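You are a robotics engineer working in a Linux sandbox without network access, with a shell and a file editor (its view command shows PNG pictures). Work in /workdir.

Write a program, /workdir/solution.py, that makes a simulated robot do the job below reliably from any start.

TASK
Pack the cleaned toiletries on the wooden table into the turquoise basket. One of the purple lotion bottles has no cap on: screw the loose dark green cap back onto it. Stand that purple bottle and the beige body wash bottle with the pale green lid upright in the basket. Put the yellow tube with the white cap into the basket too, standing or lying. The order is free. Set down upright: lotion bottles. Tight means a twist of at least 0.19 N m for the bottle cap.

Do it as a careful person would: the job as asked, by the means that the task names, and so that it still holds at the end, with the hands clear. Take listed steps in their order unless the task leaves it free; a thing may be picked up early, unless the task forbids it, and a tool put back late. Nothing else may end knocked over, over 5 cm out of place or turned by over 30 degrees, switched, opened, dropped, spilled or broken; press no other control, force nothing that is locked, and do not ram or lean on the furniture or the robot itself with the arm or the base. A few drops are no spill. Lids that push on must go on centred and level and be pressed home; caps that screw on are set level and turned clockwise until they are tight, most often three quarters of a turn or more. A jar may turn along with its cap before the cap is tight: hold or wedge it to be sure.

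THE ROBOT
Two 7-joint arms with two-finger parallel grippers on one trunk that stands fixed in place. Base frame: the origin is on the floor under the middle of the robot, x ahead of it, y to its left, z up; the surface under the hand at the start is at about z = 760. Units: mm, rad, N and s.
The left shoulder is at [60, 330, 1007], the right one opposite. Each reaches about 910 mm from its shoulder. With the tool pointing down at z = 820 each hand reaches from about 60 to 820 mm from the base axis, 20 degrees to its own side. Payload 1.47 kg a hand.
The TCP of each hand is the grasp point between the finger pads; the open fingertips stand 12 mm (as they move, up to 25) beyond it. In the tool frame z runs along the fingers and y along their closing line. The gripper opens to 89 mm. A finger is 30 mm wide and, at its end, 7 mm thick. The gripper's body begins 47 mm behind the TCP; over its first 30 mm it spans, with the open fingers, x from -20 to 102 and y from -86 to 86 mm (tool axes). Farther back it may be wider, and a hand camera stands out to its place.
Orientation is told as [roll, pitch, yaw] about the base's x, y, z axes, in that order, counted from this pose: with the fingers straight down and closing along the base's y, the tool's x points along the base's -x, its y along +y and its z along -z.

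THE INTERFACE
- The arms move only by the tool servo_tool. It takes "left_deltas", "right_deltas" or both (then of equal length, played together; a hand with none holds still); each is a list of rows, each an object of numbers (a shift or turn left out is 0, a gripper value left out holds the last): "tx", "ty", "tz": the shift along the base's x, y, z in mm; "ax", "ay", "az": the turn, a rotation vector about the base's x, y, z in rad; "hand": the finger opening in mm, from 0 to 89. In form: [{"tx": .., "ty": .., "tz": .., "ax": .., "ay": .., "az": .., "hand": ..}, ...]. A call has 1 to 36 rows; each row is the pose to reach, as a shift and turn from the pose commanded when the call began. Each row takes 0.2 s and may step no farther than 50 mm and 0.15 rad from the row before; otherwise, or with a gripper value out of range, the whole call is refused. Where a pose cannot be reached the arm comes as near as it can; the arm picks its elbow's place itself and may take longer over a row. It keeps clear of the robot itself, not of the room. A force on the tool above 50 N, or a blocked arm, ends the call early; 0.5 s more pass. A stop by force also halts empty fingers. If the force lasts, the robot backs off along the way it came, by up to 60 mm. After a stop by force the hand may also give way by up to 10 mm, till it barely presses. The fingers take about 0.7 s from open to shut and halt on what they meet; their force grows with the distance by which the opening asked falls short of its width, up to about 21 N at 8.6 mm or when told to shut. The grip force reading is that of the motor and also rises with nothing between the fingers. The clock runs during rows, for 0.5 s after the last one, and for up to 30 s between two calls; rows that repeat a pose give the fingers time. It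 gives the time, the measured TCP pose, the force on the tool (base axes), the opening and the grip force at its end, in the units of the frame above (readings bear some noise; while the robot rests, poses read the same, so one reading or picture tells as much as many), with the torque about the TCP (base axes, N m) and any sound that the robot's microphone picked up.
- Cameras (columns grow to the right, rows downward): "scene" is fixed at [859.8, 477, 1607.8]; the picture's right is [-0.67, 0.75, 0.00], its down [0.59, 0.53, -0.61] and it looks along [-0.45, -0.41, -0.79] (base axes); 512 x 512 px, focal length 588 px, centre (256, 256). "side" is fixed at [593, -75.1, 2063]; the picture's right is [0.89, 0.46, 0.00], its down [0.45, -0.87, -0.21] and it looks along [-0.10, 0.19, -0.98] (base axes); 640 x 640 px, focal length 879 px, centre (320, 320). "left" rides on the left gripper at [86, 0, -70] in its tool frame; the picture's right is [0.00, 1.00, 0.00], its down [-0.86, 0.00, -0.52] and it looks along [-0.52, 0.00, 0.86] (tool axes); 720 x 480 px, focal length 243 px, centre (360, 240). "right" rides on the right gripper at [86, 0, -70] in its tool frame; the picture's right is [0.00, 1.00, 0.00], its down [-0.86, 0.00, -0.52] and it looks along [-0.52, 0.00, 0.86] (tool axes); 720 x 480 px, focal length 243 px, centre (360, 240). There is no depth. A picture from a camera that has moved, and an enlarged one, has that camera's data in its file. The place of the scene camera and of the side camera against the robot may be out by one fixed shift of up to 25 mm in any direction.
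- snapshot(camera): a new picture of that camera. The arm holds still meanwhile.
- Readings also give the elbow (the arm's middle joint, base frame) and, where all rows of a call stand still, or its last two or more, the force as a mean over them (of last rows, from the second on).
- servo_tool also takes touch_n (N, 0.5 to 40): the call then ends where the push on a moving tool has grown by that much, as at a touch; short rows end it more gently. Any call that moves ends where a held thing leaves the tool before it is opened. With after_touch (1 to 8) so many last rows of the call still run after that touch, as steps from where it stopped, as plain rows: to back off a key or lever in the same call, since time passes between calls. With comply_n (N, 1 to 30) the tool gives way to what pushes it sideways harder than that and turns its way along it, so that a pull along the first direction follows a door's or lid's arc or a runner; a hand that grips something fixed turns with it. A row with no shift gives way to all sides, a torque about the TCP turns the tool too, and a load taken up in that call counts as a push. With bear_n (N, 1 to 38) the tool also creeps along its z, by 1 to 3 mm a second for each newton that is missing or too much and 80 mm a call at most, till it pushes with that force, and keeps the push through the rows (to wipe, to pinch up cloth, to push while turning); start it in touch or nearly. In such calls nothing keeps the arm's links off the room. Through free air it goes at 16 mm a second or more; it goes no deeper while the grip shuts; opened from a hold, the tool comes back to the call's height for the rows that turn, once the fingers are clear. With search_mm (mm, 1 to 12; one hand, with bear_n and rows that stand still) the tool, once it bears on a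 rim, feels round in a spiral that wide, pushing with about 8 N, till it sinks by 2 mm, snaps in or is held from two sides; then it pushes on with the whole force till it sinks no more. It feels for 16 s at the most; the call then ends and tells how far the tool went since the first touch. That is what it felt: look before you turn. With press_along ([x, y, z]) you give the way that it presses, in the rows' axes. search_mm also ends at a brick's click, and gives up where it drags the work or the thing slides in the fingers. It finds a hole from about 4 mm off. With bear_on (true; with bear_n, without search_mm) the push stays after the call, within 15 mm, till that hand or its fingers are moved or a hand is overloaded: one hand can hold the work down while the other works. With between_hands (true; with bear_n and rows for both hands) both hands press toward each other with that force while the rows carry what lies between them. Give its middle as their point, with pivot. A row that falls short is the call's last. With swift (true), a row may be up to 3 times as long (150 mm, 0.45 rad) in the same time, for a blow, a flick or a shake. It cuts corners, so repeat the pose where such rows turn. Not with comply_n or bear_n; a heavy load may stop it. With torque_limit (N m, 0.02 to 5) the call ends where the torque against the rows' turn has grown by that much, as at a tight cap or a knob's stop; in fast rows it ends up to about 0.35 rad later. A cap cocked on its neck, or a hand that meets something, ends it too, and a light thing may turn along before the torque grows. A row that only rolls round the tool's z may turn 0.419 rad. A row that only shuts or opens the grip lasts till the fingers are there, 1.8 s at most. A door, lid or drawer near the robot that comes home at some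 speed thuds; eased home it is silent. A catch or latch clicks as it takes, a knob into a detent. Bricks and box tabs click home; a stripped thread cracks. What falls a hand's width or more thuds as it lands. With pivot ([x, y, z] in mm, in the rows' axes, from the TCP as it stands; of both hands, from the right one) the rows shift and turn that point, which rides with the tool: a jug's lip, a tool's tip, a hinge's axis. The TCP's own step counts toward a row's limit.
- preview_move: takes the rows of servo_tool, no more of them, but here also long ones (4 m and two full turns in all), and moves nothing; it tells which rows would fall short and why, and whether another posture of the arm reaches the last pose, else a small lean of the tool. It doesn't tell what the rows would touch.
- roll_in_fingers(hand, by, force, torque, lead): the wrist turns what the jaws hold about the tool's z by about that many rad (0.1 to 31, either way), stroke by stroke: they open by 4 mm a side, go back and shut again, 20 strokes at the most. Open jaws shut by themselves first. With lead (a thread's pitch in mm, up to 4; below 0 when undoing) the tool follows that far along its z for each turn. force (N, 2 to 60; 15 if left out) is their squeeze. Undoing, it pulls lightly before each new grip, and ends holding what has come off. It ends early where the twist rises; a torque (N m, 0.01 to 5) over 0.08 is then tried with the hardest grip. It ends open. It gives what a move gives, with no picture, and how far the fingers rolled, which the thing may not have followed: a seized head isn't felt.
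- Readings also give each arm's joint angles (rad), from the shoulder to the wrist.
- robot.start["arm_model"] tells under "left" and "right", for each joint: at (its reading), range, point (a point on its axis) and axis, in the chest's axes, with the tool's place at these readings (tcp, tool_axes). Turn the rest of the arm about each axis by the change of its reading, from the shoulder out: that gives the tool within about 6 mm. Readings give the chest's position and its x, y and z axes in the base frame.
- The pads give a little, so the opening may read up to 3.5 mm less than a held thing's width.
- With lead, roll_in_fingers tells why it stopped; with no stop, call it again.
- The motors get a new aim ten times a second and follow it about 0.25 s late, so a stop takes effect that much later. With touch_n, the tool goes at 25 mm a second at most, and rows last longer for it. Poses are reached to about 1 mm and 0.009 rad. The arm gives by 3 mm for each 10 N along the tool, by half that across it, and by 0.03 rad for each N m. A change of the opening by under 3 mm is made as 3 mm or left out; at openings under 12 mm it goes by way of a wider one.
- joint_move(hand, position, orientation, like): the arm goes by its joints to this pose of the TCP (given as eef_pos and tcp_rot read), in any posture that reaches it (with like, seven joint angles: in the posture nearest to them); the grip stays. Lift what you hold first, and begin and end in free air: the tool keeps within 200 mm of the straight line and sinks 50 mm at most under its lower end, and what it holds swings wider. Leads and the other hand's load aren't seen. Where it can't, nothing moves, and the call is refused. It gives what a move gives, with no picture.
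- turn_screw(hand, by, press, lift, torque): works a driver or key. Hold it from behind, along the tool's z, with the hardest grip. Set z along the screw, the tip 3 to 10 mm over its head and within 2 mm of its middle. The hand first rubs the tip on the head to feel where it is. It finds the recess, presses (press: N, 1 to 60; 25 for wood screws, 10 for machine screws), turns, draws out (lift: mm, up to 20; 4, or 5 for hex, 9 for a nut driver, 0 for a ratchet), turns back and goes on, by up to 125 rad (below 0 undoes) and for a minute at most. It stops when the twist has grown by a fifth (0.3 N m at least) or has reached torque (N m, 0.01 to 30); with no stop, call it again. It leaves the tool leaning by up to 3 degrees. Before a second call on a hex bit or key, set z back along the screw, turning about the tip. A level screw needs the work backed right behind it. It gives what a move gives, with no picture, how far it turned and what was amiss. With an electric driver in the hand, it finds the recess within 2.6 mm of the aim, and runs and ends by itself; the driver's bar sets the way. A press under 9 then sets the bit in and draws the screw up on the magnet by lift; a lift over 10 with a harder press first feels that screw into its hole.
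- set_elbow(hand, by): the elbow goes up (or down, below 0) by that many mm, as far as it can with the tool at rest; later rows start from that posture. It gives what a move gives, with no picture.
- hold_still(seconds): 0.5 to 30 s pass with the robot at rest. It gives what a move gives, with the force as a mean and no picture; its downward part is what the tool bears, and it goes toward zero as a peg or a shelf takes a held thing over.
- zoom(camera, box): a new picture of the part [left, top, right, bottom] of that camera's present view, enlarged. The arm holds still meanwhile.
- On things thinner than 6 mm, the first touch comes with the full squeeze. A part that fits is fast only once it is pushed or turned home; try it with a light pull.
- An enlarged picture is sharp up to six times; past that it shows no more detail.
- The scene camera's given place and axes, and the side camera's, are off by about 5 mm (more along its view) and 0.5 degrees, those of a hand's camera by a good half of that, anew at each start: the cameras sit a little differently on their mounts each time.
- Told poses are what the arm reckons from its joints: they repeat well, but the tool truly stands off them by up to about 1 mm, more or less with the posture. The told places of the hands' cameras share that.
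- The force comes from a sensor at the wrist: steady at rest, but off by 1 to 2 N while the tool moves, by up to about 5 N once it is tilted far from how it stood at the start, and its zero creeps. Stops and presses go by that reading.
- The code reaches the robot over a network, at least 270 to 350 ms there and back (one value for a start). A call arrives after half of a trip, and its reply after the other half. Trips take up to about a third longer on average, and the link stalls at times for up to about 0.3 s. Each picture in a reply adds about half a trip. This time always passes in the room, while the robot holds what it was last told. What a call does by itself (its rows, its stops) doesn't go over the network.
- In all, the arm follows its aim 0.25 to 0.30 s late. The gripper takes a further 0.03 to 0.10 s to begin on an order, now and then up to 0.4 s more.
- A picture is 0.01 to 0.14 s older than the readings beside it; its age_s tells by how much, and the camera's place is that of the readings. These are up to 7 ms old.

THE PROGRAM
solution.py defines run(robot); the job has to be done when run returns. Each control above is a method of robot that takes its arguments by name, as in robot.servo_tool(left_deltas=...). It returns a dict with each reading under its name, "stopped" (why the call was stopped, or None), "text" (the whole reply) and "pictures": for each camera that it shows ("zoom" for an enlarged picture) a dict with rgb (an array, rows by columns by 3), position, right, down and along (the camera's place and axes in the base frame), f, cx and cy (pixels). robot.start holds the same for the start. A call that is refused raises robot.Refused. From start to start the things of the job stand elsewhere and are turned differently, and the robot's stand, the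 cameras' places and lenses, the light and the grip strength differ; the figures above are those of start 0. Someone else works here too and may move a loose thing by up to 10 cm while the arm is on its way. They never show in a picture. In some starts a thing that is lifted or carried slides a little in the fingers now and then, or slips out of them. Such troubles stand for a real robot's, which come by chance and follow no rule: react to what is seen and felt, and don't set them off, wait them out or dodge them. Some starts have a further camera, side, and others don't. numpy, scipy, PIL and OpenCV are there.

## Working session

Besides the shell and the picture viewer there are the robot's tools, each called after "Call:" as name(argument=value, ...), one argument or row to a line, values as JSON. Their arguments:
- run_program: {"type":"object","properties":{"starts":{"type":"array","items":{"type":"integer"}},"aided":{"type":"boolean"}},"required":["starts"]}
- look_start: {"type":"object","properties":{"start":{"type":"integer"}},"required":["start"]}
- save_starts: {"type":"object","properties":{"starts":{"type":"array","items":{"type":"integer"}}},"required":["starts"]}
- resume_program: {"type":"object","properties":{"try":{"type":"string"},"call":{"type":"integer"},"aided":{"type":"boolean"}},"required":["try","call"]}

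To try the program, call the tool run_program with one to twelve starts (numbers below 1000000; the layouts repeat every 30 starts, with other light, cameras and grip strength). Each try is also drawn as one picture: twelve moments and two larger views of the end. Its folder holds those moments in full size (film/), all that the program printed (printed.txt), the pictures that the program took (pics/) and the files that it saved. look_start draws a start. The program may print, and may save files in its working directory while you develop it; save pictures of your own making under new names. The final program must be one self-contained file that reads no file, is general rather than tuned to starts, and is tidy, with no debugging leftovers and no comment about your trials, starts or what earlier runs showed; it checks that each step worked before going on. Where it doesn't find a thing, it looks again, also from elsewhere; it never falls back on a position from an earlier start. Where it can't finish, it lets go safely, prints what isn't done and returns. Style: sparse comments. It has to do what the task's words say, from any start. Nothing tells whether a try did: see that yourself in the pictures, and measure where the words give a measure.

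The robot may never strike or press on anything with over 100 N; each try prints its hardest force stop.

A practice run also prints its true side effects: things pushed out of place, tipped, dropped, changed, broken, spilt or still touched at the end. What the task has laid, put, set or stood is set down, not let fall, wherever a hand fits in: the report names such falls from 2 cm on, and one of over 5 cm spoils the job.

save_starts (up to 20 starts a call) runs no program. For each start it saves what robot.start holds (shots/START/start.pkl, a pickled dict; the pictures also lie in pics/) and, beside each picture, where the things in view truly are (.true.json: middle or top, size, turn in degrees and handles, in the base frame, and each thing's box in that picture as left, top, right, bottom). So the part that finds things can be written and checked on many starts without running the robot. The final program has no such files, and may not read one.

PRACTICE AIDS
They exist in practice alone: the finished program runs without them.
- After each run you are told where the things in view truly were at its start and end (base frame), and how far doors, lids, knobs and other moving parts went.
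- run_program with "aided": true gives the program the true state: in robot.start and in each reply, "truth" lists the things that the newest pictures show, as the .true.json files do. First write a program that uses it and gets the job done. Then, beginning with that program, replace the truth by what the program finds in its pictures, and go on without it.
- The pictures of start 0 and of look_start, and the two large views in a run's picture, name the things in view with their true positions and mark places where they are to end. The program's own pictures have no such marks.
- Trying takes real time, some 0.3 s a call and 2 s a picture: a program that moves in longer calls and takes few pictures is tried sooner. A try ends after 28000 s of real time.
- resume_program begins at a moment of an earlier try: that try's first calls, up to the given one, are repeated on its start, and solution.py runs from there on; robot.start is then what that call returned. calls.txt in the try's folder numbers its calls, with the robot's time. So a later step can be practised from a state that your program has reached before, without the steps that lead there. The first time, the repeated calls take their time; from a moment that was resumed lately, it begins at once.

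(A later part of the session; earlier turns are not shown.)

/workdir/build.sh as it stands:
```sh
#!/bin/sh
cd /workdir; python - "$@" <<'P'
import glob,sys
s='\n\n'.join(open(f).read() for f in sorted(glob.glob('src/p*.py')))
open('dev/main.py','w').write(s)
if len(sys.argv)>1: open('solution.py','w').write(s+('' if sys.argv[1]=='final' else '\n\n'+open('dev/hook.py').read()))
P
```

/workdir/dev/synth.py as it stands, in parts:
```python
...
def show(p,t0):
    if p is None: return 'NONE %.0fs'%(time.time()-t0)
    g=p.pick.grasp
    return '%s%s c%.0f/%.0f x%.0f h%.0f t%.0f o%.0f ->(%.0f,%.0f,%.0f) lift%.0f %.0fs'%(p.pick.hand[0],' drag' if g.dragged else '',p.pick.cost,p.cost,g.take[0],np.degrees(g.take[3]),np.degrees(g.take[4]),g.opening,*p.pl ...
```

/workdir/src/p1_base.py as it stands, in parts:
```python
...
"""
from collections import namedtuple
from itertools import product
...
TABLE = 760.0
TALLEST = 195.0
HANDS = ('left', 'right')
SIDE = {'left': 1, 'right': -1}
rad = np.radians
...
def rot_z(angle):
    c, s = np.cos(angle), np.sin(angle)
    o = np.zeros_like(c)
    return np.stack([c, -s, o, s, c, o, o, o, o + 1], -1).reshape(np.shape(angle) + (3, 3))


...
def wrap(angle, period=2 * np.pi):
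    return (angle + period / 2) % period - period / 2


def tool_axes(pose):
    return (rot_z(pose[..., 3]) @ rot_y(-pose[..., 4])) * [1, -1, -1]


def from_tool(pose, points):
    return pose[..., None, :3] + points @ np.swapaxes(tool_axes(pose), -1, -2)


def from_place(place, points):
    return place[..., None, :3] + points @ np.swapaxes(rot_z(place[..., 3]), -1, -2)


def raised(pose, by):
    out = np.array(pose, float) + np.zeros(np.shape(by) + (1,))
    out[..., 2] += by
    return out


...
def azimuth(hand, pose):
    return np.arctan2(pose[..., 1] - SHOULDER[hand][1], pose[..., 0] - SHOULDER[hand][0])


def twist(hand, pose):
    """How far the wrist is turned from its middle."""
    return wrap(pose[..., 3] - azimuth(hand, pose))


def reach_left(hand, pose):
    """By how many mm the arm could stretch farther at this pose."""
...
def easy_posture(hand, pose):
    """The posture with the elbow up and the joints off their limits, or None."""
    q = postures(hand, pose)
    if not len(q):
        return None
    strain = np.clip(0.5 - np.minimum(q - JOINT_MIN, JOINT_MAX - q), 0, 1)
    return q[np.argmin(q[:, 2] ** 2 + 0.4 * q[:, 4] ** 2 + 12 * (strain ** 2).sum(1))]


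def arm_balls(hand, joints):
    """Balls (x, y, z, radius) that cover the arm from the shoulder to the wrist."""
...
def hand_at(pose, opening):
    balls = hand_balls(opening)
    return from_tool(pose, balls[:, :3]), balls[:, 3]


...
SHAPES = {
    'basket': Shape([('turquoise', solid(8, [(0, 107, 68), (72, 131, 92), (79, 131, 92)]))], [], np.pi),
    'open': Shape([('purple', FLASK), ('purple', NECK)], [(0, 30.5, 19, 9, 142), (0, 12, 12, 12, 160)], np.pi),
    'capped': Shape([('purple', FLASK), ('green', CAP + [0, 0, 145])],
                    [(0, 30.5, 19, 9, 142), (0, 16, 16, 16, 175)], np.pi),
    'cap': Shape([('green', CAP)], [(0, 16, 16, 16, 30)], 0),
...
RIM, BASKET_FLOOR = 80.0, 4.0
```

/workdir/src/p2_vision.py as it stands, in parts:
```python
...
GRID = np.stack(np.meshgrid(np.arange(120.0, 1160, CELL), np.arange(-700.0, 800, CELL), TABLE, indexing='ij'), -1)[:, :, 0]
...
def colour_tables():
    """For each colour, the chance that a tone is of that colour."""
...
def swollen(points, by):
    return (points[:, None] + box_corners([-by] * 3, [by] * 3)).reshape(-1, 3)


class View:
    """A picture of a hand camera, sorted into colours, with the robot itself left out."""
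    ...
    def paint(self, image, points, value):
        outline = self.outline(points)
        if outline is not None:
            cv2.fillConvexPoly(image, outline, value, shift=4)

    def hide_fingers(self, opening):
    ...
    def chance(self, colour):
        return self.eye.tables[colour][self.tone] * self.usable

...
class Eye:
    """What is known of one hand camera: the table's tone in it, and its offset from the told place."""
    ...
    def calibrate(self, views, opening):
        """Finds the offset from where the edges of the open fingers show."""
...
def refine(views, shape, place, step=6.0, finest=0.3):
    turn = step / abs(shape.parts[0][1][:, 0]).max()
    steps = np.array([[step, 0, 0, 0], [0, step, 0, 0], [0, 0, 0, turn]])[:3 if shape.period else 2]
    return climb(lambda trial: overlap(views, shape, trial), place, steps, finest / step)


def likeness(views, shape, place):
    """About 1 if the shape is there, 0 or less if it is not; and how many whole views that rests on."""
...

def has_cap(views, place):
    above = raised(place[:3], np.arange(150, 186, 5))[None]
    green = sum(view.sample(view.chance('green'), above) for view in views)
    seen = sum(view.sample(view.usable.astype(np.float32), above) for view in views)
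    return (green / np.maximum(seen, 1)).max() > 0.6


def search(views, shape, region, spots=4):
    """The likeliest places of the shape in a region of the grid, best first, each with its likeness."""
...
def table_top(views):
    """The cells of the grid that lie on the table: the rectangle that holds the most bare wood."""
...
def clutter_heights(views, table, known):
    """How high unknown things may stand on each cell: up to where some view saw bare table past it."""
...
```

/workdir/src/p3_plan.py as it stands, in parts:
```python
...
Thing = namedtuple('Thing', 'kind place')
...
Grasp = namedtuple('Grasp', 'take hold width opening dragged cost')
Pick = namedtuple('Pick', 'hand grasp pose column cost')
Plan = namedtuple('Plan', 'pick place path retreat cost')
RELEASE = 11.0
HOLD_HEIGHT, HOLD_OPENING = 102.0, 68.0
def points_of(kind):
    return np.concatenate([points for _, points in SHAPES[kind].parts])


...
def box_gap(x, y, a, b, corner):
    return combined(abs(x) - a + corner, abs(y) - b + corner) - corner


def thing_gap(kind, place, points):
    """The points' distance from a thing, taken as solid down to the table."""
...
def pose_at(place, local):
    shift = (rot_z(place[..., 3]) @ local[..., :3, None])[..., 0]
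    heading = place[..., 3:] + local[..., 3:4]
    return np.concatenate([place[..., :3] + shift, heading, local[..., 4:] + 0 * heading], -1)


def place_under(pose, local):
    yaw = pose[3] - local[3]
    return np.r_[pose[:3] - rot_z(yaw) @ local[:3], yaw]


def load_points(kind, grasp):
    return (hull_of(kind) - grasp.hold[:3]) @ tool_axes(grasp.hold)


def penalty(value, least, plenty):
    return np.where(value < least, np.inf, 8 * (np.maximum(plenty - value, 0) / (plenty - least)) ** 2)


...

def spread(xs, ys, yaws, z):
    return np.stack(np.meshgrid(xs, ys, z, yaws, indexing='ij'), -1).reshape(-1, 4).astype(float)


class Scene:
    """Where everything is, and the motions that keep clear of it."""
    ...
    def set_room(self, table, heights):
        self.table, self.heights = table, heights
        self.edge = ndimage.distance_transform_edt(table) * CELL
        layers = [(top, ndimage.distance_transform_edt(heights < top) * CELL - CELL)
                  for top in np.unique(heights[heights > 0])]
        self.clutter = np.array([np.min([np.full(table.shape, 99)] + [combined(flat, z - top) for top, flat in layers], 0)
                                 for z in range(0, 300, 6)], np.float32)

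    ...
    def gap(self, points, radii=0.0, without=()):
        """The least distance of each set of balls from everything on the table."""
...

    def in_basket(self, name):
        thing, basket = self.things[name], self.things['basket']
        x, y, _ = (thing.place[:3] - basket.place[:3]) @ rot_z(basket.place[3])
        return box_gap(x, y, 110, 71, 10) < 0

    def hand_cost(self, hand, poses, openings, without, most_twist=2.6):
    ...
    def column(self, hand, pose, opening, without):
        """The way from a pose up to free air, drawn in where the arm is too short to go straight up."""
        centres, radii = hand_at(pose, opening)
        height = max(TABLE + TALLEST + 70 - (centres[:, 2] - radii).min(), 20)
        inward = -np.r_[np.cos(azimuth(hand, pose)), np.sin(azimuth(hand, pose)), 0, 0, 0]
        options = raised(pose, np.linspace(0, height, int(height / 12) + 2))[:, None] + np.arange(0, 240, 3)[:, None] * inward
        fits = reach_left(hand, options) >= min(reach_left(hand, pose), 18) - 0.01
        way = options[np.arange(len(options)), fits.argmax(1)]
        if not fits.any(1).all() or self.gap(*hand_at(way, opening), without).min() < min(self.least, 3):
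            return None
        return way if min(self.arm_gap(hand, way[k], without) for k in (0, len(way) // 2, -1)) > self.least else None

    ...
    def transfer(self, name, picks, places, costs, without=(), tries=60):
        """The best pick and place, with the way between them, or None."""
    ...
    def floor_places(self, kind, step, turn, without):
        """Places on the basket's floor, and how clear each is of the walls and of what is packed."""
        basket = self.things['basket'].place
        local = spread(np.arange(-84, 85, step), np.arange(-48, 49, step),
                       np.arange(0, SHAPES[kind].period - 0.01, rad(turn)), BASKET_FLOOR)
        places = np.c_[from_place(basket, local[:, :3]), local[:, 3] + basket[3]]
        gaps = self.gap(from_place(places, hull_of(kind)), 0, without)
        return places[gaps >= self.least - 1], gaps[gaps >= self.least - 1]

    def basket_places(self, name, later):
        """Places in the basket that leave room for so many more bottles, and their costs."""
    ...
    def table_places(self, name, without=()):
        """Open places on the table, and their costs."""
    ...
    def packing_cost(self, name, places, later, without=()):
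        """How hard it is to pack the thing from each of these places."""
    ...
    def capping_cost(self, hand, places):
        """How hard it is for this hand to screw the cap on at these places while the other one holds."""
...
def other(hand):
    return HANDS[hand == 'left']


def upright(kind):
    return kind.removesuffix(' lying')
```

```bash
cd /workdir; cat > src/p4_act.py <<'E'
# ---------------------------------------------------------------- moving

class Trouble(Exception):
    """A step did not work out; the job goes on from a fresh look."""


class Arms:
    """The robot's controls in terms of tool poses."""

    def __init__(self, robot):
        self.robot, self.reading = robot, dict(robot.start)

    def call(self, control, **arguments):
        try:
            reply = getattr(self.robot, control)(**arguments)
        except self.robot.Refused as refusal:
            raise Trouble(f'{control} was refused: {refusal}') from None
        self.reading.update(reply)
        return reply

    def axes(self, hand):
        return Rotation.from_euler('xyz', self.reading[hand + '_tcp_rot']).as_matrix() * [-1, 1, -1]

    def pose(self, hand):
        _, closing, along = self.axes(hand).T
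        heading = np.arctan2(closing[0], -closing[1])
        tilt = np.arctan2(along[0] * np.cos(heading) + along[1] * np.sin(heading), -along[2])
        return np.r_[self.reading[hand + '_eef_pos'], heading, tilt]

    def opening(self, hand):
        return self.reading[hand + '_opening']

    def rows(self, hand, way):
        shifts = way[:, :3] - self.reading[hand + '_eef_pos']
        turns = Rotation.from_matrix(tool_axes(way) @ self.axes(hand).T).as_rotvec()
        return {hand + '_deltas': [dict(zip(('tx', 'ty', 'tz', 'ax', 'ay', 'az'), map(float, row)))
                                   for row in np.c_[shifts, turns]]}

    def paced(self, hand, way, stride):
        way = np.vstack([self.pose(hand), way])
        way[:, 3] = np.unwrap(way[:, 3])
        steps = np.diff(way, axis=0)
        sizes = np.maximum(np.linalg.norm(steps[:, :3], axis=1) / stride, np.hypot(*steps[:, 3:].T) / 0.1)
        marks = np.r_[0, np.cumsum(sizes + 1e-6)]
        times = np.linspace(0, marks[-1], int(marks[-1]) + 2)[1:]
        return np.stack([np.interp(times, marks, column) for column in way.T], -1)

    def can_follow(self, hand, way):
        way = self.paced(hand, way, 20)
        way = way[np.linspace(0, len(way) - 1, min(len(way), 36)).astype(int)]
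        return 'short' not in self.call('preview_move', **self.rows(hand, way))['text']

    def follow(self, hand, way, stride=22.0, **options):
        """Moves along these poses; tells why it stopped early, if it did."""
        way = self.paced(hand, way, stride)
        for first in range(0, len(way), 28):
            stopped = self.call('servo_tool', **self.rows(hand, way[first:first + 28]), **options)['stopped']
            if stopped:
                return stopped
        return None

    def go(self, hand, way, stride=22.0, **options):
        stopped = self.follow(hand, way, stride, **options)
        if stopped or np.linalg.norm((self.pose(hand) - np.atleast_2d(way)[-1])[:3]) > 8:
            raise Trouble(f'the {hand} hand did not get there: {stopped or "out of reach"}')

    def grip(self, hand, opening):
        if abs(self.opening(hand) - opening) > 2:
            self.call('servo_tool', **{hand + '_deltas': [{'hand': float(opening)}] * 2})
        return self.opening(hand)

    def travel(self, hand, pose):
        """Goes from free air to free air by the joints."""
        here = self.pose(hand)
        if np.linalg.norm((here - pose)[:3]) < 40 and abs(wrap(here - pose)[3:]).max() < 0.3:
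            return self.go(hand, pose)
        joints = easy_posture(hand, pose)
        orientation = Rotation.from_matrix(tool_axes(pose) * [-1, 1, -1]).as_euler('xyz')
        arguments = dict(hand=hand, position=pose[:3].tolist(), orientation=orientation.tolist(),
                         like=None if joints is None else joints.tolist())
        try:
            self.call('joint_move', **arguments)
        except Trouble:
            if pose is REST[hand]:
                raise
            self.travel(hand, REST[hand])
            self.call('joint_move', **arguments)
        if np.linalg.norm((self.pose(hand) - pose)[:3]) > 8:
            raise Trouble(f'the {hand} hand did not get there')

    def rest(self, hand):
        if np.linalg.norm((self.pose(hand) - REST[hand])[:3]) > 10:
            self.travel(hand, REST[hand])


def mirrored(hand, x, y, z, heading, tilt):
    return np.array([x, y * SIDE[hand], z, rad(heading) * SIDE[hand], rad(tilt)])


REST = {hand: mirrored(hand, 330, 400, 1130, -35, 55) for hand in HANDS}
LOOKOUTS = [[(720, 170, 1075, -12, 38), (480, 130, 1080, 80, 0)],
            [(640, 380, 1090, -50, 30), (360, 160, 1110, -10, 25)],
            [(660, 20, 1070, 30, 12), (330, 330, 1090, 40, 10)]]


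# ---------------------------------------------------------------- the job

SURE = 0.33
TWIST = 0.28
ON_RIM, SEATED, TIGHT = 192.0, 179.5, 176.2


class Job:
    def __init__(self, robot):
        self.arms, self.scene = Arms(robot), Scene()
        tables = colour_tables()
        self.eyes = {hand: Eye(tables) for hand in HANDS}
        self.kinds = {'basket': 'basket', 'bottle': 'open', 'wash': 'wash', 'tube': 'tube', 'cap': 'cap'}
        self.held = {}
        self.tight = False

    # ------------------------------------------------------------ looking

    def look(self, hand):
        arms = self.arms
        view = View(arms.call('snapshot', camera=hand)['pictures'][hand], self.eyes[hand], arms.pose(hand))
        view.hide_fingers(arms.opening(hand))
        far = other(hand)
        for ball in np.r_[arm_balls(far, arms.reading[far + '_joint angles']),
                          np.column_stack(hand_at(arms.pose(far), arms.opening(far)))]:
            view.paint(view.usable, swollen(ball[None, :3], 0.9 * ball[3] + 1), 0)
        for holder, (name, grasp) in self.held.items():
            load = load_points(self.kinds[name], grasp)
            view.paint(view.usable, from_tool(arms.pose(holder), swollen(load, 4)), 0)
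        return view

    def settled(self, name, views, kind, place):
        """The thing at this place, standing on the table or on the basket's floor, fitted to the views."""
        inside = name != 'basket' and self.scene.over_basket(place)
        place = np.r_[place[:2], TABLE + BASKET_FLOOR * inside, place[3]]
        return Thing(kind, refine(views, SHAPES[kind], place, 4))

    def find(self, name, views, region):
        kind, scene = self.kinds[name], self.scene
        if kind == 'capped':
            region = region & (ndimage.maximum_filter(scene.heights, 9) == 0)
        found = [(score, stance, place) for stance in (kind, kind + ' lying') if stance in SHAPES
                 for score, place in search(views, SHAPES[stance], region)
                 if score > SURE and not (stance == 'open' and has_cap(views, place))]
        return self.settled(name, views, *max(found, key=lambda item: item[0])[1:]) if found else None

    def survey(self):
        """Finds every thing afresh, from more places as long as one is missing."""
        scene, views = self.scene, []
        for hand in HANDS:
            self.arms.rest(hand)
            self.arms.grip(hand, 89)
        for lookouts in LOOKOUTS:
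            for hand in HANDS:
                for pose in [mirrored(hand, *lookout) for lookout in lookouts] + [REST[hand]]:
                    self.arms.travel(hand, pose)
                    views.append(self.look(hand))
                self.eyes[hand].calibrate([view for view in views if view.eye is self.eyes[hand]], self.arms.opening(hand))
            table, scene.things = table_top(views), {}
            for name in self.kinds:
                thing = self.find(name, views, table)
                if thing:
                    scene.things[name] = thing
            if len(scene.things) == len(self.kinds):
                break
        known = [from_place(thing.place, points_of(thing.kind)) for thing in scene.things.values()]
        scene.set_room(table, clutter_heights(views, table, known))

    def observe(self, hand, *watched):
        """Takes a picture and brings the things in it up to date; tells whether any has moved."""
        view, scene, moved = self.look(hand), self.scene, False
        for name, old in list(scene.things.items()):
            if name in [held for held, _ in self.held.values()]:
                continue
            shape = SHAPES[old.kind]
            seen, bare = exposure(view, shape, old.place)
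            if seen < 0.4 or (name not in watched and bare < 0.25):
                continue
            new = self.settled(name, [view], *old)
            if likeness([view], shape, new.place)[0] < SURE or exposure(view, shape, new.place)[1] > 0.2:
                if bare < 0.25:
                    continue
                near = np.hypot(*np.moveaxis(GRID - old.place[:3], -1, 0)[:2]) < 170
                new = self.find(name, [view], scene.table & near)
                if not new:
                    raise Trouble(f'the {name} is not where it was')
            scene.things[name] = new
            moved |= new.kind != old.kind or shift_between(old, new) > 6
        return moved

    # ------------------------------------------------------------ taking and putting

    def rise(self, hand):
        pose = self.arms.pose(hand)
        if pose[2] < TABLE + TALLEST + 70 or pose[4] < -0.5:
            self.arms.follow(hand, way_up(hand, pose, self.arms.opening(hand)))

    def approach(self, name, pick):
        """Brings the open hand round the thing, looking on the way; False if something has moved meanwhile."""
        arms, (hand, grasp, _, column, _) = self.arms, pick
        arms.grip(hand, grasp.opening)
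        arms.travel(hand, column[-1])
        if self.observe(hand, name):
            return False
        top = points_of(self.scene.things[name].kind)[:, 2].max() + self.scene.things[name].place[2]
        hover = min(np.searchsorted(column[:, 2], top + 50), len(column) - 1)
        for way, options in ((column[hover:], {}), (column[:hover + 1], {'touch_n': 4})):
            target = pose_at(self.scene.things[name].place, grasp.take)
            change = np.r_[(target - pick.pose)[:3], wrap(target[3] - pick.pose[3]), 0]
            stopped = arms.follow(hand, way[::-1] + change, **options)
            if self.observe(hand, name):
                self.rise(hand)
                return False
            if stopped or np.linalg.norm((arms.pose(hand) - way[0] - change)[:3]) > 7:
                raise Trouble(f'the {hand} hand did not get round the {name}')
        return True

    def take(self, name, planner, plan):
        """Grips the thing; gives the plan that holds by then, or None if none is left."""
        for _ in range(4):
            self.arms.rest(other(plan.pick.hand))
            if self.approach(name, plan.pick):
                break
            plan = planner()
            if not plan:
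                return None
        else:
            raise Trouble(f'the {name} keeps moving')
        hand, grasp = plan.pick[:2]
        if abs(self.arms.grip(hand, 0) - grasp.width) > 8:
            self.arms.grip(hand, grasp.opening)
            raise Trouble(f'the fingers did not shut on the {name} as they should')
        self.held[hand] = name, grasp
        return plan

    def carry(self, hand, way, stride=18.0, **options):
        """Moves with the load; tells whether the move was stopped."""
        stopped = self.arms.follow(hand, way, stride, **options)
        name, grasp = self.held[hand]
        if self.arms.opening(hand) < grasp.width - 14 or 'leave' in (stopped or '') or 'left the' in (stopped or ''):
            del self.held[hand]
            raise Trouble(f'the {name} slipped out of the fingers')
        return stopped

    def holding(self, hand):
        return Pick(hand, self.held[hand][1], self.arms.pose(hand), None, 0.0)

    def set_down(self, hand, place):
        """Lowers the load until it stands, and lets go."""
        name, grasp = self.held[hand]
        end = pose_at(place, grasp.hold)
        if not self.carry(hand, raised(end, min(7, self.arms.pose(hand)[2] - end[2])), 5, touch_n=4):
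            self.carry(hand, raised(end, -8), 1.5, touch_n=2.5)
        if self.arms.pose(hand)[2] > end[2] + 22:
            self.carry(hand, raised(self.arms.pose(hand), 25))
            raise Trouble(f'something is in the way under the {name}')
        self.arms.grip(hand, self.arms.opening(hand) + RELEASE + 1)
        del self.held[hand]
        self.scene.things[name] = Thing(self.kinds[name], place)

    def deliver(self, name, plan, places):
        hand = plan.pick.hand
        for _ in range(4):
            start = self.arms.pose(hand)
            if self.carry(hand, np.r_[start[:2], plan.path[0, 2], start[3:]], 10) or self.carry(hand, plan.path[1:]):
                raise Trouble(f'the {name} met something on the way')
            if not self.observe(hand, 'basket'):
                break
            plan = self.scene.transfer(name, [self.holding(hand)], *places())
            if not plan:
                raise Trouble(f'no place is left for the {name}')
        self.set_down(hand, plan.place)
        self.arms.follow(hand, plan.retreat[1:], 12)
        self.observe(hand, name)

    def move(self, name, places, firm=False, worst=np.inf):
        """Takes a thing to the best of the places that places() gives; False if there is no way."""
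        def planner():
            picks = [pick for pick in self.scene.picks(name) if not (firm and pick.grasp.dragged)]
            plan = self.scene.transfer(name, picks, *places()) if picks else None
            return plan if plan and plan.cost < worst else None

        plan = planner()
        if not plan:
            return False
        plan = self.take(name, planner, plan)
        if plan:
            self.deliver(name, plan, places)
        return True

    def let_go(self):
        """Sets down what is still held and takes the hands up."""
        for hand in sorted(HANDS, key=lambda hand: -self.arms.pose(hand)[2]):
            if hand in self.held:
                name = self.held[hand][0]
                plan = self.scene.transfer(name, [self.holding(hand)], *self.scene.table_places(name))
                if plan:
                    self.carry(hand, plan.path)
                if hand in self.held:
                    self.carry(hand, raised(self.arms.pose(hand), -300), 5, touch_n=3)
                    del self.held[hand]
            if self.arms.reading[hand + '_grasp_force'] > 5:
                self.arms.grip(hand, min(self.arms.opening(hand) + 16, 89))
            self.rise(hand)

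    # ------------------------------------------------------------ packing

    def packed(self, name):
        thing = self.scene.things.get(name)
        return bool(thing) and thing.kind == self.kinds[name] and self.scene.over_basket(thing.place)

    def clear_way(self, name, planner):
        """Moves aside a thing of the job that blocks what planner(without) would do."""
        scene = self.scene
        loose = [n for n in scene.things if n not in (name, 'basket') and not self.packed(n)]
        for without in [(n,) for n in loose] + [tuple(loose)] * (len(loose) > 1):
            plan = planner(without)
            if not plan:
                continue
            centres, radii = swept(plan, self.kinds[name])
            for blocker in without:
                kind, place = scene.things[blocker]

                def aside():
                    places, costs = scene.table_places(blocker)
                    gaps = (thing_gap(upright(kind), places, centres) - radii).min(-1)
                    return places, costs + penalty(gaps, 20, 50) + np.minimum(self.onward_cost(blocker, places), 30) / 2

                if (thing_gap(kind, place, centres) - radii).min() < 20 and self.move(blocker, aside):
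                    return True
        return False

    def still_to_pack(self, name):
        return sum(n != name and not self.packed(n) for n in ('wash', 'bottle'))

    def onward_cost(self, name, places, without=()):
        """How hard the thing's next step would be from these places."""
        if name == 'cap':
            return penalty(reach_left('right', pose_at(places, np.array([0, 0, 250, 0, 0]))), 20, 90)
        if name == 'bottle' and 'cap' in self.scene.things:
            return self.scene.capping_cost('right', places)
        return self.scene.packing_cost(name, places, self.still_to_pack(name), without)

    def staging(self, name, without=()):
        places, costs = self.scene.table_places(name, without)
        here = self.scene.things[name]
        same = (np.hypot(*(places - here.place)[:, :2].T) < 35) & (abs(wrap(places[:, 3] - here.place[3])) < 0.3)
        return places, costs + self.onward_cost(name, places, without) + np.where(same & (here.kind == self.kinds[name]), np.inf, 0)

    def pack(self, name):
        """One step toward having the thing in the basket: straight in, by way of the table, or clearing the way."""
        scene = self.scene

        def basket():
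            return scene.basket_places(name, self.still_to_pack(name))

        def unblocked(without):
            picks = scene.picks(name, without)
            return (scene.transfer(name, [pick for pick in picks if not pick.grasp.dragged], *basket(), without)
                    or picks and scene.transfer(name, picks, *self.staging(name, without), without))

        for scene.least in (6.0, 2.5):
            if (self.move(name, basket, firm=True) or self.move(name, lambda: self.staging(name))
                    or self.clear_way(name, unblocked)):
                return
        raise Trouble(f'found no way to pack the {name}')

    # ------------------------------------------------------------ capping

    def cap_plan(self, without=()):
        picks = self.scene.picks('cap', without)
        if not picks:
            return None
        pick = min(picks, key=lambda pick: pick.cost + 20 * (pick.hand == 'left'))
        return Plan(pick, None, pick.column, None, pick.cost)

    def cap(self):
        """One step toward a tight cap: moving the bottle to where both hands have room, or screwing."""
        scene = self.scene
        scene.least = 6.0
        plan = self.cap_plan()
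        if not plan:
            if not self.clear_way('cap', self.cap_plan):
                raise Trouble('found no way to take the cap')
            return
        hand, bottle = plan.pick.hand, scene.things['bottle']

        def stations(without=()):
            places, costs = scene.table_places('bottle', without)
            return places, costs + 2 * scene.capping_cost(hand, places)

        here = scene.capping_cost(hand, bottle.place[None])[0] if bottle.kind == 'open' else np.inf
        if here > 5 and here > stations()[1].min(initial=np.inf) / 2 + 1 and self.move('bottle', stations):
            return
        if not np.isfinite(here):
            if not self.clear_way('bottle', lambda without: scene.transfer(
                    'bottle', scene.picks('bottle', without), *stations(without), without)):
                raise Trouble('found no place to cap the bottle')
            return
        plan = self.take('cap', self.cap_plan, plan)
        if plan:
            self.screw(plan.pick.hand)

    def steady_bottle(self, hand):
        scene = self.scene
        for _ in range(3):
            options = []
            for poses, costs in scene.holding(hand, scene.things['bottle'].place[None]):
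                column = scene.column(hand, poses[0], HOLD_OPENING, ('bottle', 'cap')) if np.isfinite(costs[0]) else None
                if column is not None:
                    local = local_pose(scene.things['bottle'].place, poses[0])
                    options.append(Pick(hand, Grasp(local, local, 38, HOLD_OPENING, False, 0), poses[0], column, costs[0]))
            if not options:
                break
            pick = min(options, key=lambda pick: pick.cost)
            if self.approach('bottle', pick):
                if abs(self.arms.grip(hand, 0) - 37) > 5:
                    break
                return pick
        raise Trouble('could not take hold of the bottle')

    def screw(self, hand):
        arms, scene = self.arms, self.scene
        height = TABLE + ON_RIM + 55
        waiting = mirrored(hand, 430, 330, height, 0, 0)
        pose = arms.pose(hand)
        waiting[3] = pose[3]
        self.carry(hand, raised(pose, 15), 8)
        self.carry(hand, np.array([np.r_[pose[:2], height, pose[3:]], waiting]))
        holder = self.steady_bottle(other(hand))

        held, place = arms.pose(holder.hand), scene.things['bottle'].place
        across = tool_axes(held)[:, 1]
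        neck = place[:3] + across * ((held[:3] - place[:3]) @ across)
        above = np.r_[neck[:2], height, azimuth(hand, neck), 0]
        above[3] += np.clip(twist(hand, pose), -1.5, 1.5)
        self.carry(hand, np.linspace(waiting, np.r_[above[:3], pose[3] + wrap(above[3] - pose[3]), 0], 8))
        self.observe(hand)
        self.carry(hand, np.r_[neck[:2], TABLE + ON_RIM + 12, above[3:]], 10, touch_n=4)
        self.carry(hand, np.r_[neck[:2], TABLE + SEATED - 4, above[3:]], 1.5, touch_n=2.5)
        arms.call('servo_tool', **{hand + '_deltas': [{}] * 5}, bear_n=8, search_mm=5)
        if arms.pose(hand)[2] > TABLE + SEATED + 4:
            raise Trouble('the cap did not go onto the neck')
        del self.held[hand]
        rolled = 0.0
        for _ in range(3):
            reply = arms.call('roll_in_fingers', hand=hand, by=7.0, force=20, torque=TWIST, lead=3)
            rolled += abs(float(re.search(r'rolled: *(-?[\d.]+)', reply['text']).group(1)))
            if reply['stopped']:
                break
        self.tight = 'torque' in (reply['stopped'] or '') and rolled > 3
        self.kinds['bottle'] = 'capped'
        del self.kinds['cap'], scene.things['cap']
        scene.things['bottle'] = Thing('capped', np.r_[arms.pose(hand)[:2], TABLE, place_under(held, holder.grasp.hold)[3]])
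        self.rise(hand)
        arms.grip(holder.hand, HOLD_OPENING)
        arms.rest(hand)
        self.rise(holder.hand)

    # ------------------------------------------------------------ the whole

    def left_to_do(self):
        steps = {'tube': not self.packed('tube'), 'wash': not self.packed('wash'),
                 'cap': not self.tight, 'bottle': not self.packed('bottle')}
        return [step for step, open_ in steps.items() if open_]

    def work(self):
        tries, checked = Counter(), False
        for _ in range(40):
            try:
                if not checked and (not self.scene.things or not self.left_to_do()):
                    self.let_go()
                    self.survey()
                    checked = True
                things = self.scene.things
                steps = [step for step in self.left_to_do() if tries[step] < 7 and step in things and 'basket' in things
                         and (step != 'cap' or 'bottle' in things)]
                if not steps:
                    return
                tries[steps[0]] += 1
                checked = False
                self.cap() if steps[0] == 'cap' else self.pack(steps[0])
            except Trouble as trouble:
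                print('Looking again:', trouble)
                self.let_go()
                self.scene.things, checked = {}, False


def run(robot):
    job = Job(robot)
    job.work()
    left = job.left_to_do()
    print('Not done: ' + ', '.join(left) if left else 'All is packed, and the cap is tight.')
E
python - <<'E'
s=open('src/p1_base.py').read()
s=s.replace("from collections import namedtuple","import re\nfrom collections import Counter, namedtuple")
open('src/p1_base.py','w').write(s)
s=open('src/p2_vision.py').read()
s=s.replace('''def has_cap''','''def exposure(view, shape, place):
    """What share of the shape's outline is in the picture, and what share of that is bare table."""
    stencil = view.stencil([from_place(place, np.concatenate([points for _, points in shape.parts]))])
    if not stencil:
        return 0.0, 0.0
    window, labels, area = stencil
    inside = (labels > 0) & (view.usable[window] > 0)
    return inside.sum() / max(area, 1), view.chance('wood')[window].sum(where=inside) / max(inside.sum(), 1)


def has_cap''')
open('src/p2_vision.py','w').write(s)
s=open('src/p3_plan.py').read()
s=s.replace('''    def in_basket(self, name):
        thing, basket = self.things[name], self.things['basket']
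        x, y, _ = (thing.place[:3] - basket.place[:3]) @ rot_z(basket.place[3])
        return box_gap(x, y, 110, 71, 10) < 0
''','''    def over_basket(self, places):
        if 'basket' not in self.things:
            return False
        basket = self.things['basket'].place
        x, y, _ = ((places[..., :3] - basket[:3]) @ rot_z(basket[3])).T
        return box_gap(x, y, 112, 73, 10) < 0
''')
s=s.replace('''        basket = self.things['basket'].place
        x, y, _ = ((places[:, :3] - basket[:3]) @ rot_z(basket[3])).T
        costs = (penalty(self.gap(outlines, 0, (name, *without)), 14, 50) / 2 + np.where(box_gap(x, y, 131, 92, 28) < 0, np.inf, 0)''','''        costs = (penalty(self.gap(outlines, 0, (name, *without)), 14, 50) / 2 + np.where(self.over_basket(places), np.inf, 0)''')
a=s.index("        centres, radii = hand_at(pose, opening)\n        height"); b=s.index("            return None\n        return way if min")
s=s[:a]+'''        way = way_up(hand, pose, opening)
        if reach_left(hand, way).min() < 0 or self.gap(*hand_at(way, opening), without).min() < min(self.least, 3):
'''+s[b:]
s=s.replace('''        """The way from a pose up to free air, drawn in where the arm is too short to go straight up."""
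''','''        """The way from a pose up to free air, or None if it is not clear."""
''')
s=s.replace('''def spread(''','''def way_up(hand, pose, opening):
    """Poses from this one up to free air, drawn in where the arm is too short to go straight up."""
    centres, radii = hand_at(pose, opening)
    height = max(TABLE + TALLEST + 70 - (centres[:, 2] - radii).min(), 20)
    inward = -np.r_[np.cos(azimuth(hand, pose)), np.sin(azimuth(hand, pose)), 0, 0, 0]
    options = raised(pose, np.linspace(0, height, int(height / 12) + 2))[:, None] + np.arange(0, 240, 3)[:, None] * inward
    fits = reach_left(hand, options) >= min(reach_left(hand, pose), 18) - 0.01
    return options[np.arange(len(options)), fits.argmax(1)]


def swept(plan, kind):
    """Balls that cover what the arm and its load pass through in a plan."""
    hand, grasp, pose = plan.pick[:3]
    balls = [arm_balls(hand, easy_posture(hand, pose))]
    for at in (pose, *plan.path[::4], plan.path[-1]):
        load = from_tool(at, load_points(kind, grasp)[::5])
        balls += [np.column_stack(hand_at(at, grasp.opening))[::2], np.c_[load, np.full(len(load), 6)]]
    balls = np.concatenate(balls)
    balls = balls[balls[:, 2] - balls[:, 3] < TABLE + TALLEST]
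    return balls[:, :3], balls[:, 3]


def shift_between(old, new):
    """How far a thing has moved, with its turn counted at about half its length."""
    shape = SHAPES[old.kind]
    turn = wrap(new.place[3] - old.place[3], shape.period) if shape.period else 0
    return np.hypot(*(new.place - old.place)[:2]) + abs(turn) * shape.parts[0][1][:, 0].max() / 2


def spread(''')
s=s.replace('''def load_points''','''def local_pose(place, pose):
    return np.r_[(pose[:3] - place[:3]) @ rot_z(place[3]), pose[3] - place[3], pose[4]]


def load_points''')
open('src/p3_plan.py','w').write(s)
E
cat > dev/hook.py <<'E'
# ---- development hook
import pickle as _pk, time as _tm, traceback as _tb
_run = run
def run(robot):
    log = open('log.txt', 'w'); shots = []; T = {}; st = dict(t=0, n=0)
    SHORT = {'slim lotion bottle': 'bottle', 'body wash bottle': 'wash', 'sun lotion tube': 'tube', 'plastic basket': 'basket', 'bottle cap': 'cap'}
    def say(*a): print(*a, file=log, flush=True)
    def note(r):
        for t in r.get('truth', []):
            n = SHORT.get(t['name'])
            if not n or 'centre' not in t: continue
            if n == 'cap' and t['centre'][2] > 880 and t['centre'][0] > T.get('farx', 9e9) - 30 : continue
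            v = (*t['centre'], t['yaw'], t['tilt'])
            if n == 'cap' and 'cap' not in T and t['centre'][2] > 800: continue
            if n == 'cap' and 'cap' not in T: T['farx'] = t['centre'][0] + 440
            if n not in T or max(abs(a - b) for a, b in zip(v, T[n])) > 1.5: say('      T', n, *('%.0f' % x for x in v))
            T[n] = v
    note(robot.start)
    _call = Arms.call
    def call(self, control, **a):
        try: r = _call(self, control, **a)
        except Trouble as e: say('REFUSED', control, e); raise
        st['n'] += 1; st['t'] = r.get('time_s', st['t'])
        h = a.get('hand') or a.get('camera') or ('left' if 'left_deltas' in a else 'right')
        if control == 'snapshot':
            p = dict(r['pictures'][h]); p['rgb'] = cv2.imencode('.png', p['rgb'])[1]
            shots.append((st['n'], h, p, {k: v for k, v in self.reading.items() if k not in ('pictures', 'truth', 'arm_model', 'left', 'right', 'scene', 'side')}, dict(T), dict(job.scene.things), dict(job.held), {k: e.offset for k, e in job.eyes.items()}))
        elif control == 'preview_move': say(st['n'], 'preview', r['text'][:200])
        else:
            p = self.pose(h); extra = [l for l in r['text'].split('\n') if not l.startswith(('left_', 'right_', 'chest', 'time_s', 'stopped'))]
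            say(st['n'], '%.0fs' % st['t'], control[:5], h[0], {k: v for k, v in a.items() if k in ('touch_n', 'bear_n', 'by')} or '', '(%.1f %.1f %.1f %.0f %.0f)' % (*p[:3], *np.degrees(p[3:])), 'o%.1f' % self.opening(h), 'F', r[h + '_ft_force'], 'M', r[h + '_wrist_torque'], (r['stopped'] or '')[:110].replace('the force on the tool changed by as much as was asked; the commanded pose now lies on the row', 'TOUCH'), extra or '')
        note(r)
        if control == 'snapshot': shots[-1][4].update(T)
        return r
    Arms.call = call
    def wrap_(cls, name, show):
        f = getattr(cls, name)
        def g(self, *a, **k):
            t = _tm.process_time(); r = f(self, *a, **k); s = show(self, a, r)
            if s: say('  >', name, s, '[%.1fs]' % (_tm.process_time() - t))
            return r
        setattr(cls, name, g)
    def th(n, t):
        e = ''
        if n in T: e = ' e(%.1f %.1f %.0f)' % (t.place[0] - T[n][0], t.place[1] - T[n][1], np.degrees(wrap(t.place[3] - rad(T[n][3] - 90 * (n == 'tube')), np.pi)) * (n != 'cap'))
        return '%s(%.0f %.0f %.0f)%s' % (t.kind, *t.place[:2], np.degrees(wrap(t.place[3])), e)
    def pl(s, a, p):
        if p is None: return a[0] + ' none (%d picks %d places)' % (len(a[1]), len(a[2]))
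        g = p.pick.grasp
        return '%s %s%s c%.0f/%.0f x%.0f z%.0f h%.0f t%.0f o%.0f ->(%.0f,%.0f,%.0f) lift%.0f' % (a[0], p.pick.hand[0], ' drag' if g.dragged else '', p.pick.cost, p.cost, g.take[0], g.take[2], np.degrees(g.take[3]), np.degrees(g.take[4]), g.opening, *p.place[:2], np.degrees(wrap(p.place[3])), p.path[:, 2].max() - p.pick.pose[2])
    wrap_(Job, 'survey', lambda s, a, r: ' '.join(th(n, t) for n, t in s.scene.things.items()) + ' off %s' % [np.round(e.offset, 1).tolist() for e in s.eyes.values()])
    wrap_(Job, 'observe', lambda s, a, r: '#%d %s ' % (st['n'], 'MOVED' if r else '') + ' '.join(th(n, t) for n, t in s.scene.things.items() if n in a or r))
    wrap_(Scene, 'transfer', pl)
    _init = Job.__init__
    def init(self, r):
        nonlocal job; job = self; _init(self, r)
    job = None; Job.__init__ = init
    _ti = Trouble.__init__
    Trouble.__init__ = lambda s, m: (say('!!! TROUBLE', m), _ti(s, m))[1]
    try: _run(robot)
    except Exception:
        say(_tb.format_exc()); print('CRASH', _tb.format_exc()[-400:])
    say('END', st, 'cpu %.0f' % _tm.process_time())
    _pk.dump([(s[:5], {n: tuple(t) for n, t in s[5].items()}, {h: (n, tuple(g)) for h, (n, g) in s[6].items()}, s[7]) for s in shots], open('shots.pkl', 'wb'))
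    if job and job.scene.heights is not None: np.savez_compressed('room.npz', heights=job.scene.heights, table=job.scene.table)
E
./build.sh dev; python -c "
import sys; sys.path.insert(0,'.'); import solution"; python -m pyflakes solution.py 2>/dev/null | head
```

```text
(no output)
```

Call:
run_program(
  starts=[0],
  aided=true,
)

```text
start 0: the program ran to its end; ended at 444 s after 185 calls; force stops 0; side effects: none; picture: runs/007_start0/film.png
truly, at the start (base frame, mm): slim lotion bottle middle [654.0, 1.0, 840.0], turned -61.0 degrees; basket top [606.0, 342.0, 764.0], turned -73.0 degrees; body wash bottle middle [530.0, 90.0, 821.0], turned -55.0 degrees; sun lotion tube middle [652.0, 154.0, 774.0], turned 154.0 degrees; plastic basket middle [606.0, 342.0, 800.0], turned -73.0 degrees; body wash bottle lid middle [530.0, 90.0, 889.0], turned to -0.0 degrees (shut 0.0, open 150.0); bottle cap middle [540.0, -100.0, 775.0], turned -90.0 degrees
truly, at the end (base frame, mm): slim lotion bottle middle [561.0, 391.0, 843.0], turned -89.0 degrees; basket top [606.0, 343.0, 764.0], turned -73.0 degrees; body wash bottle middle [641.0, 284.0, 824.0], turned 48.0 degrees; sun lotion tube middle [608.0, 351.0, 777.0], turned 168.0 degrees; plastic basket middle [606.0, 343.0, 800.0], turned -73.0 degrees; body wash bottle lid middle [641.0, 284.0, 892.0], turned to -0.0 degrees (shut 0.0, open 150.0); tube cap middle [622.0, 412.0, 783.0], turned 168.0 degrees; sponge middle [700.0, 570.0, 776.0]; wipes pack flap middle [577.0, -353.0, 797.0], turned to -0.0 degrees (shut 0.0, open 176.0); nail brush middle [680.0, 690.0, 777.0], turned -15.0 degrees; wet wipe middle [578.0, -358.0, 783.0], its own corners [[658.0, -292.0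, 783.0], [480.0, -322.0, 783.0], [487.0, -359.0, 784.0], [664.0, -329.0, 784.0]], 66% lying open; wipes pack middle [577.0, -353.0, 778.0], turned -170.0 degrees
truly, parts that move: body wash bottle lid turns from 0 (shut) to 150 (open) degrees: -0 at the start, -0 to -0 on the way, -0 at the end; wipes pack flap turns from 0 (shut) to 176 (open) degrees: -0 at the start, -0 to -0 on the way, -0 at the end; shampoo bottle lid turns from 0 (shut) to 150 (open) degrees: -0 at the start, -0 to -0 on the way, -0 at the end
Looking again: found no place to cap the bottle
Looking again: found no place to cap the bottle
Looking again: found no place to cap the bottle
Looking again: found no place to cap the bottle
Looking again: found no place to cap the bottle
Looking again: found no place to cap the bottle
Looking again: found no place to cap the bottle
Not done: cap
```

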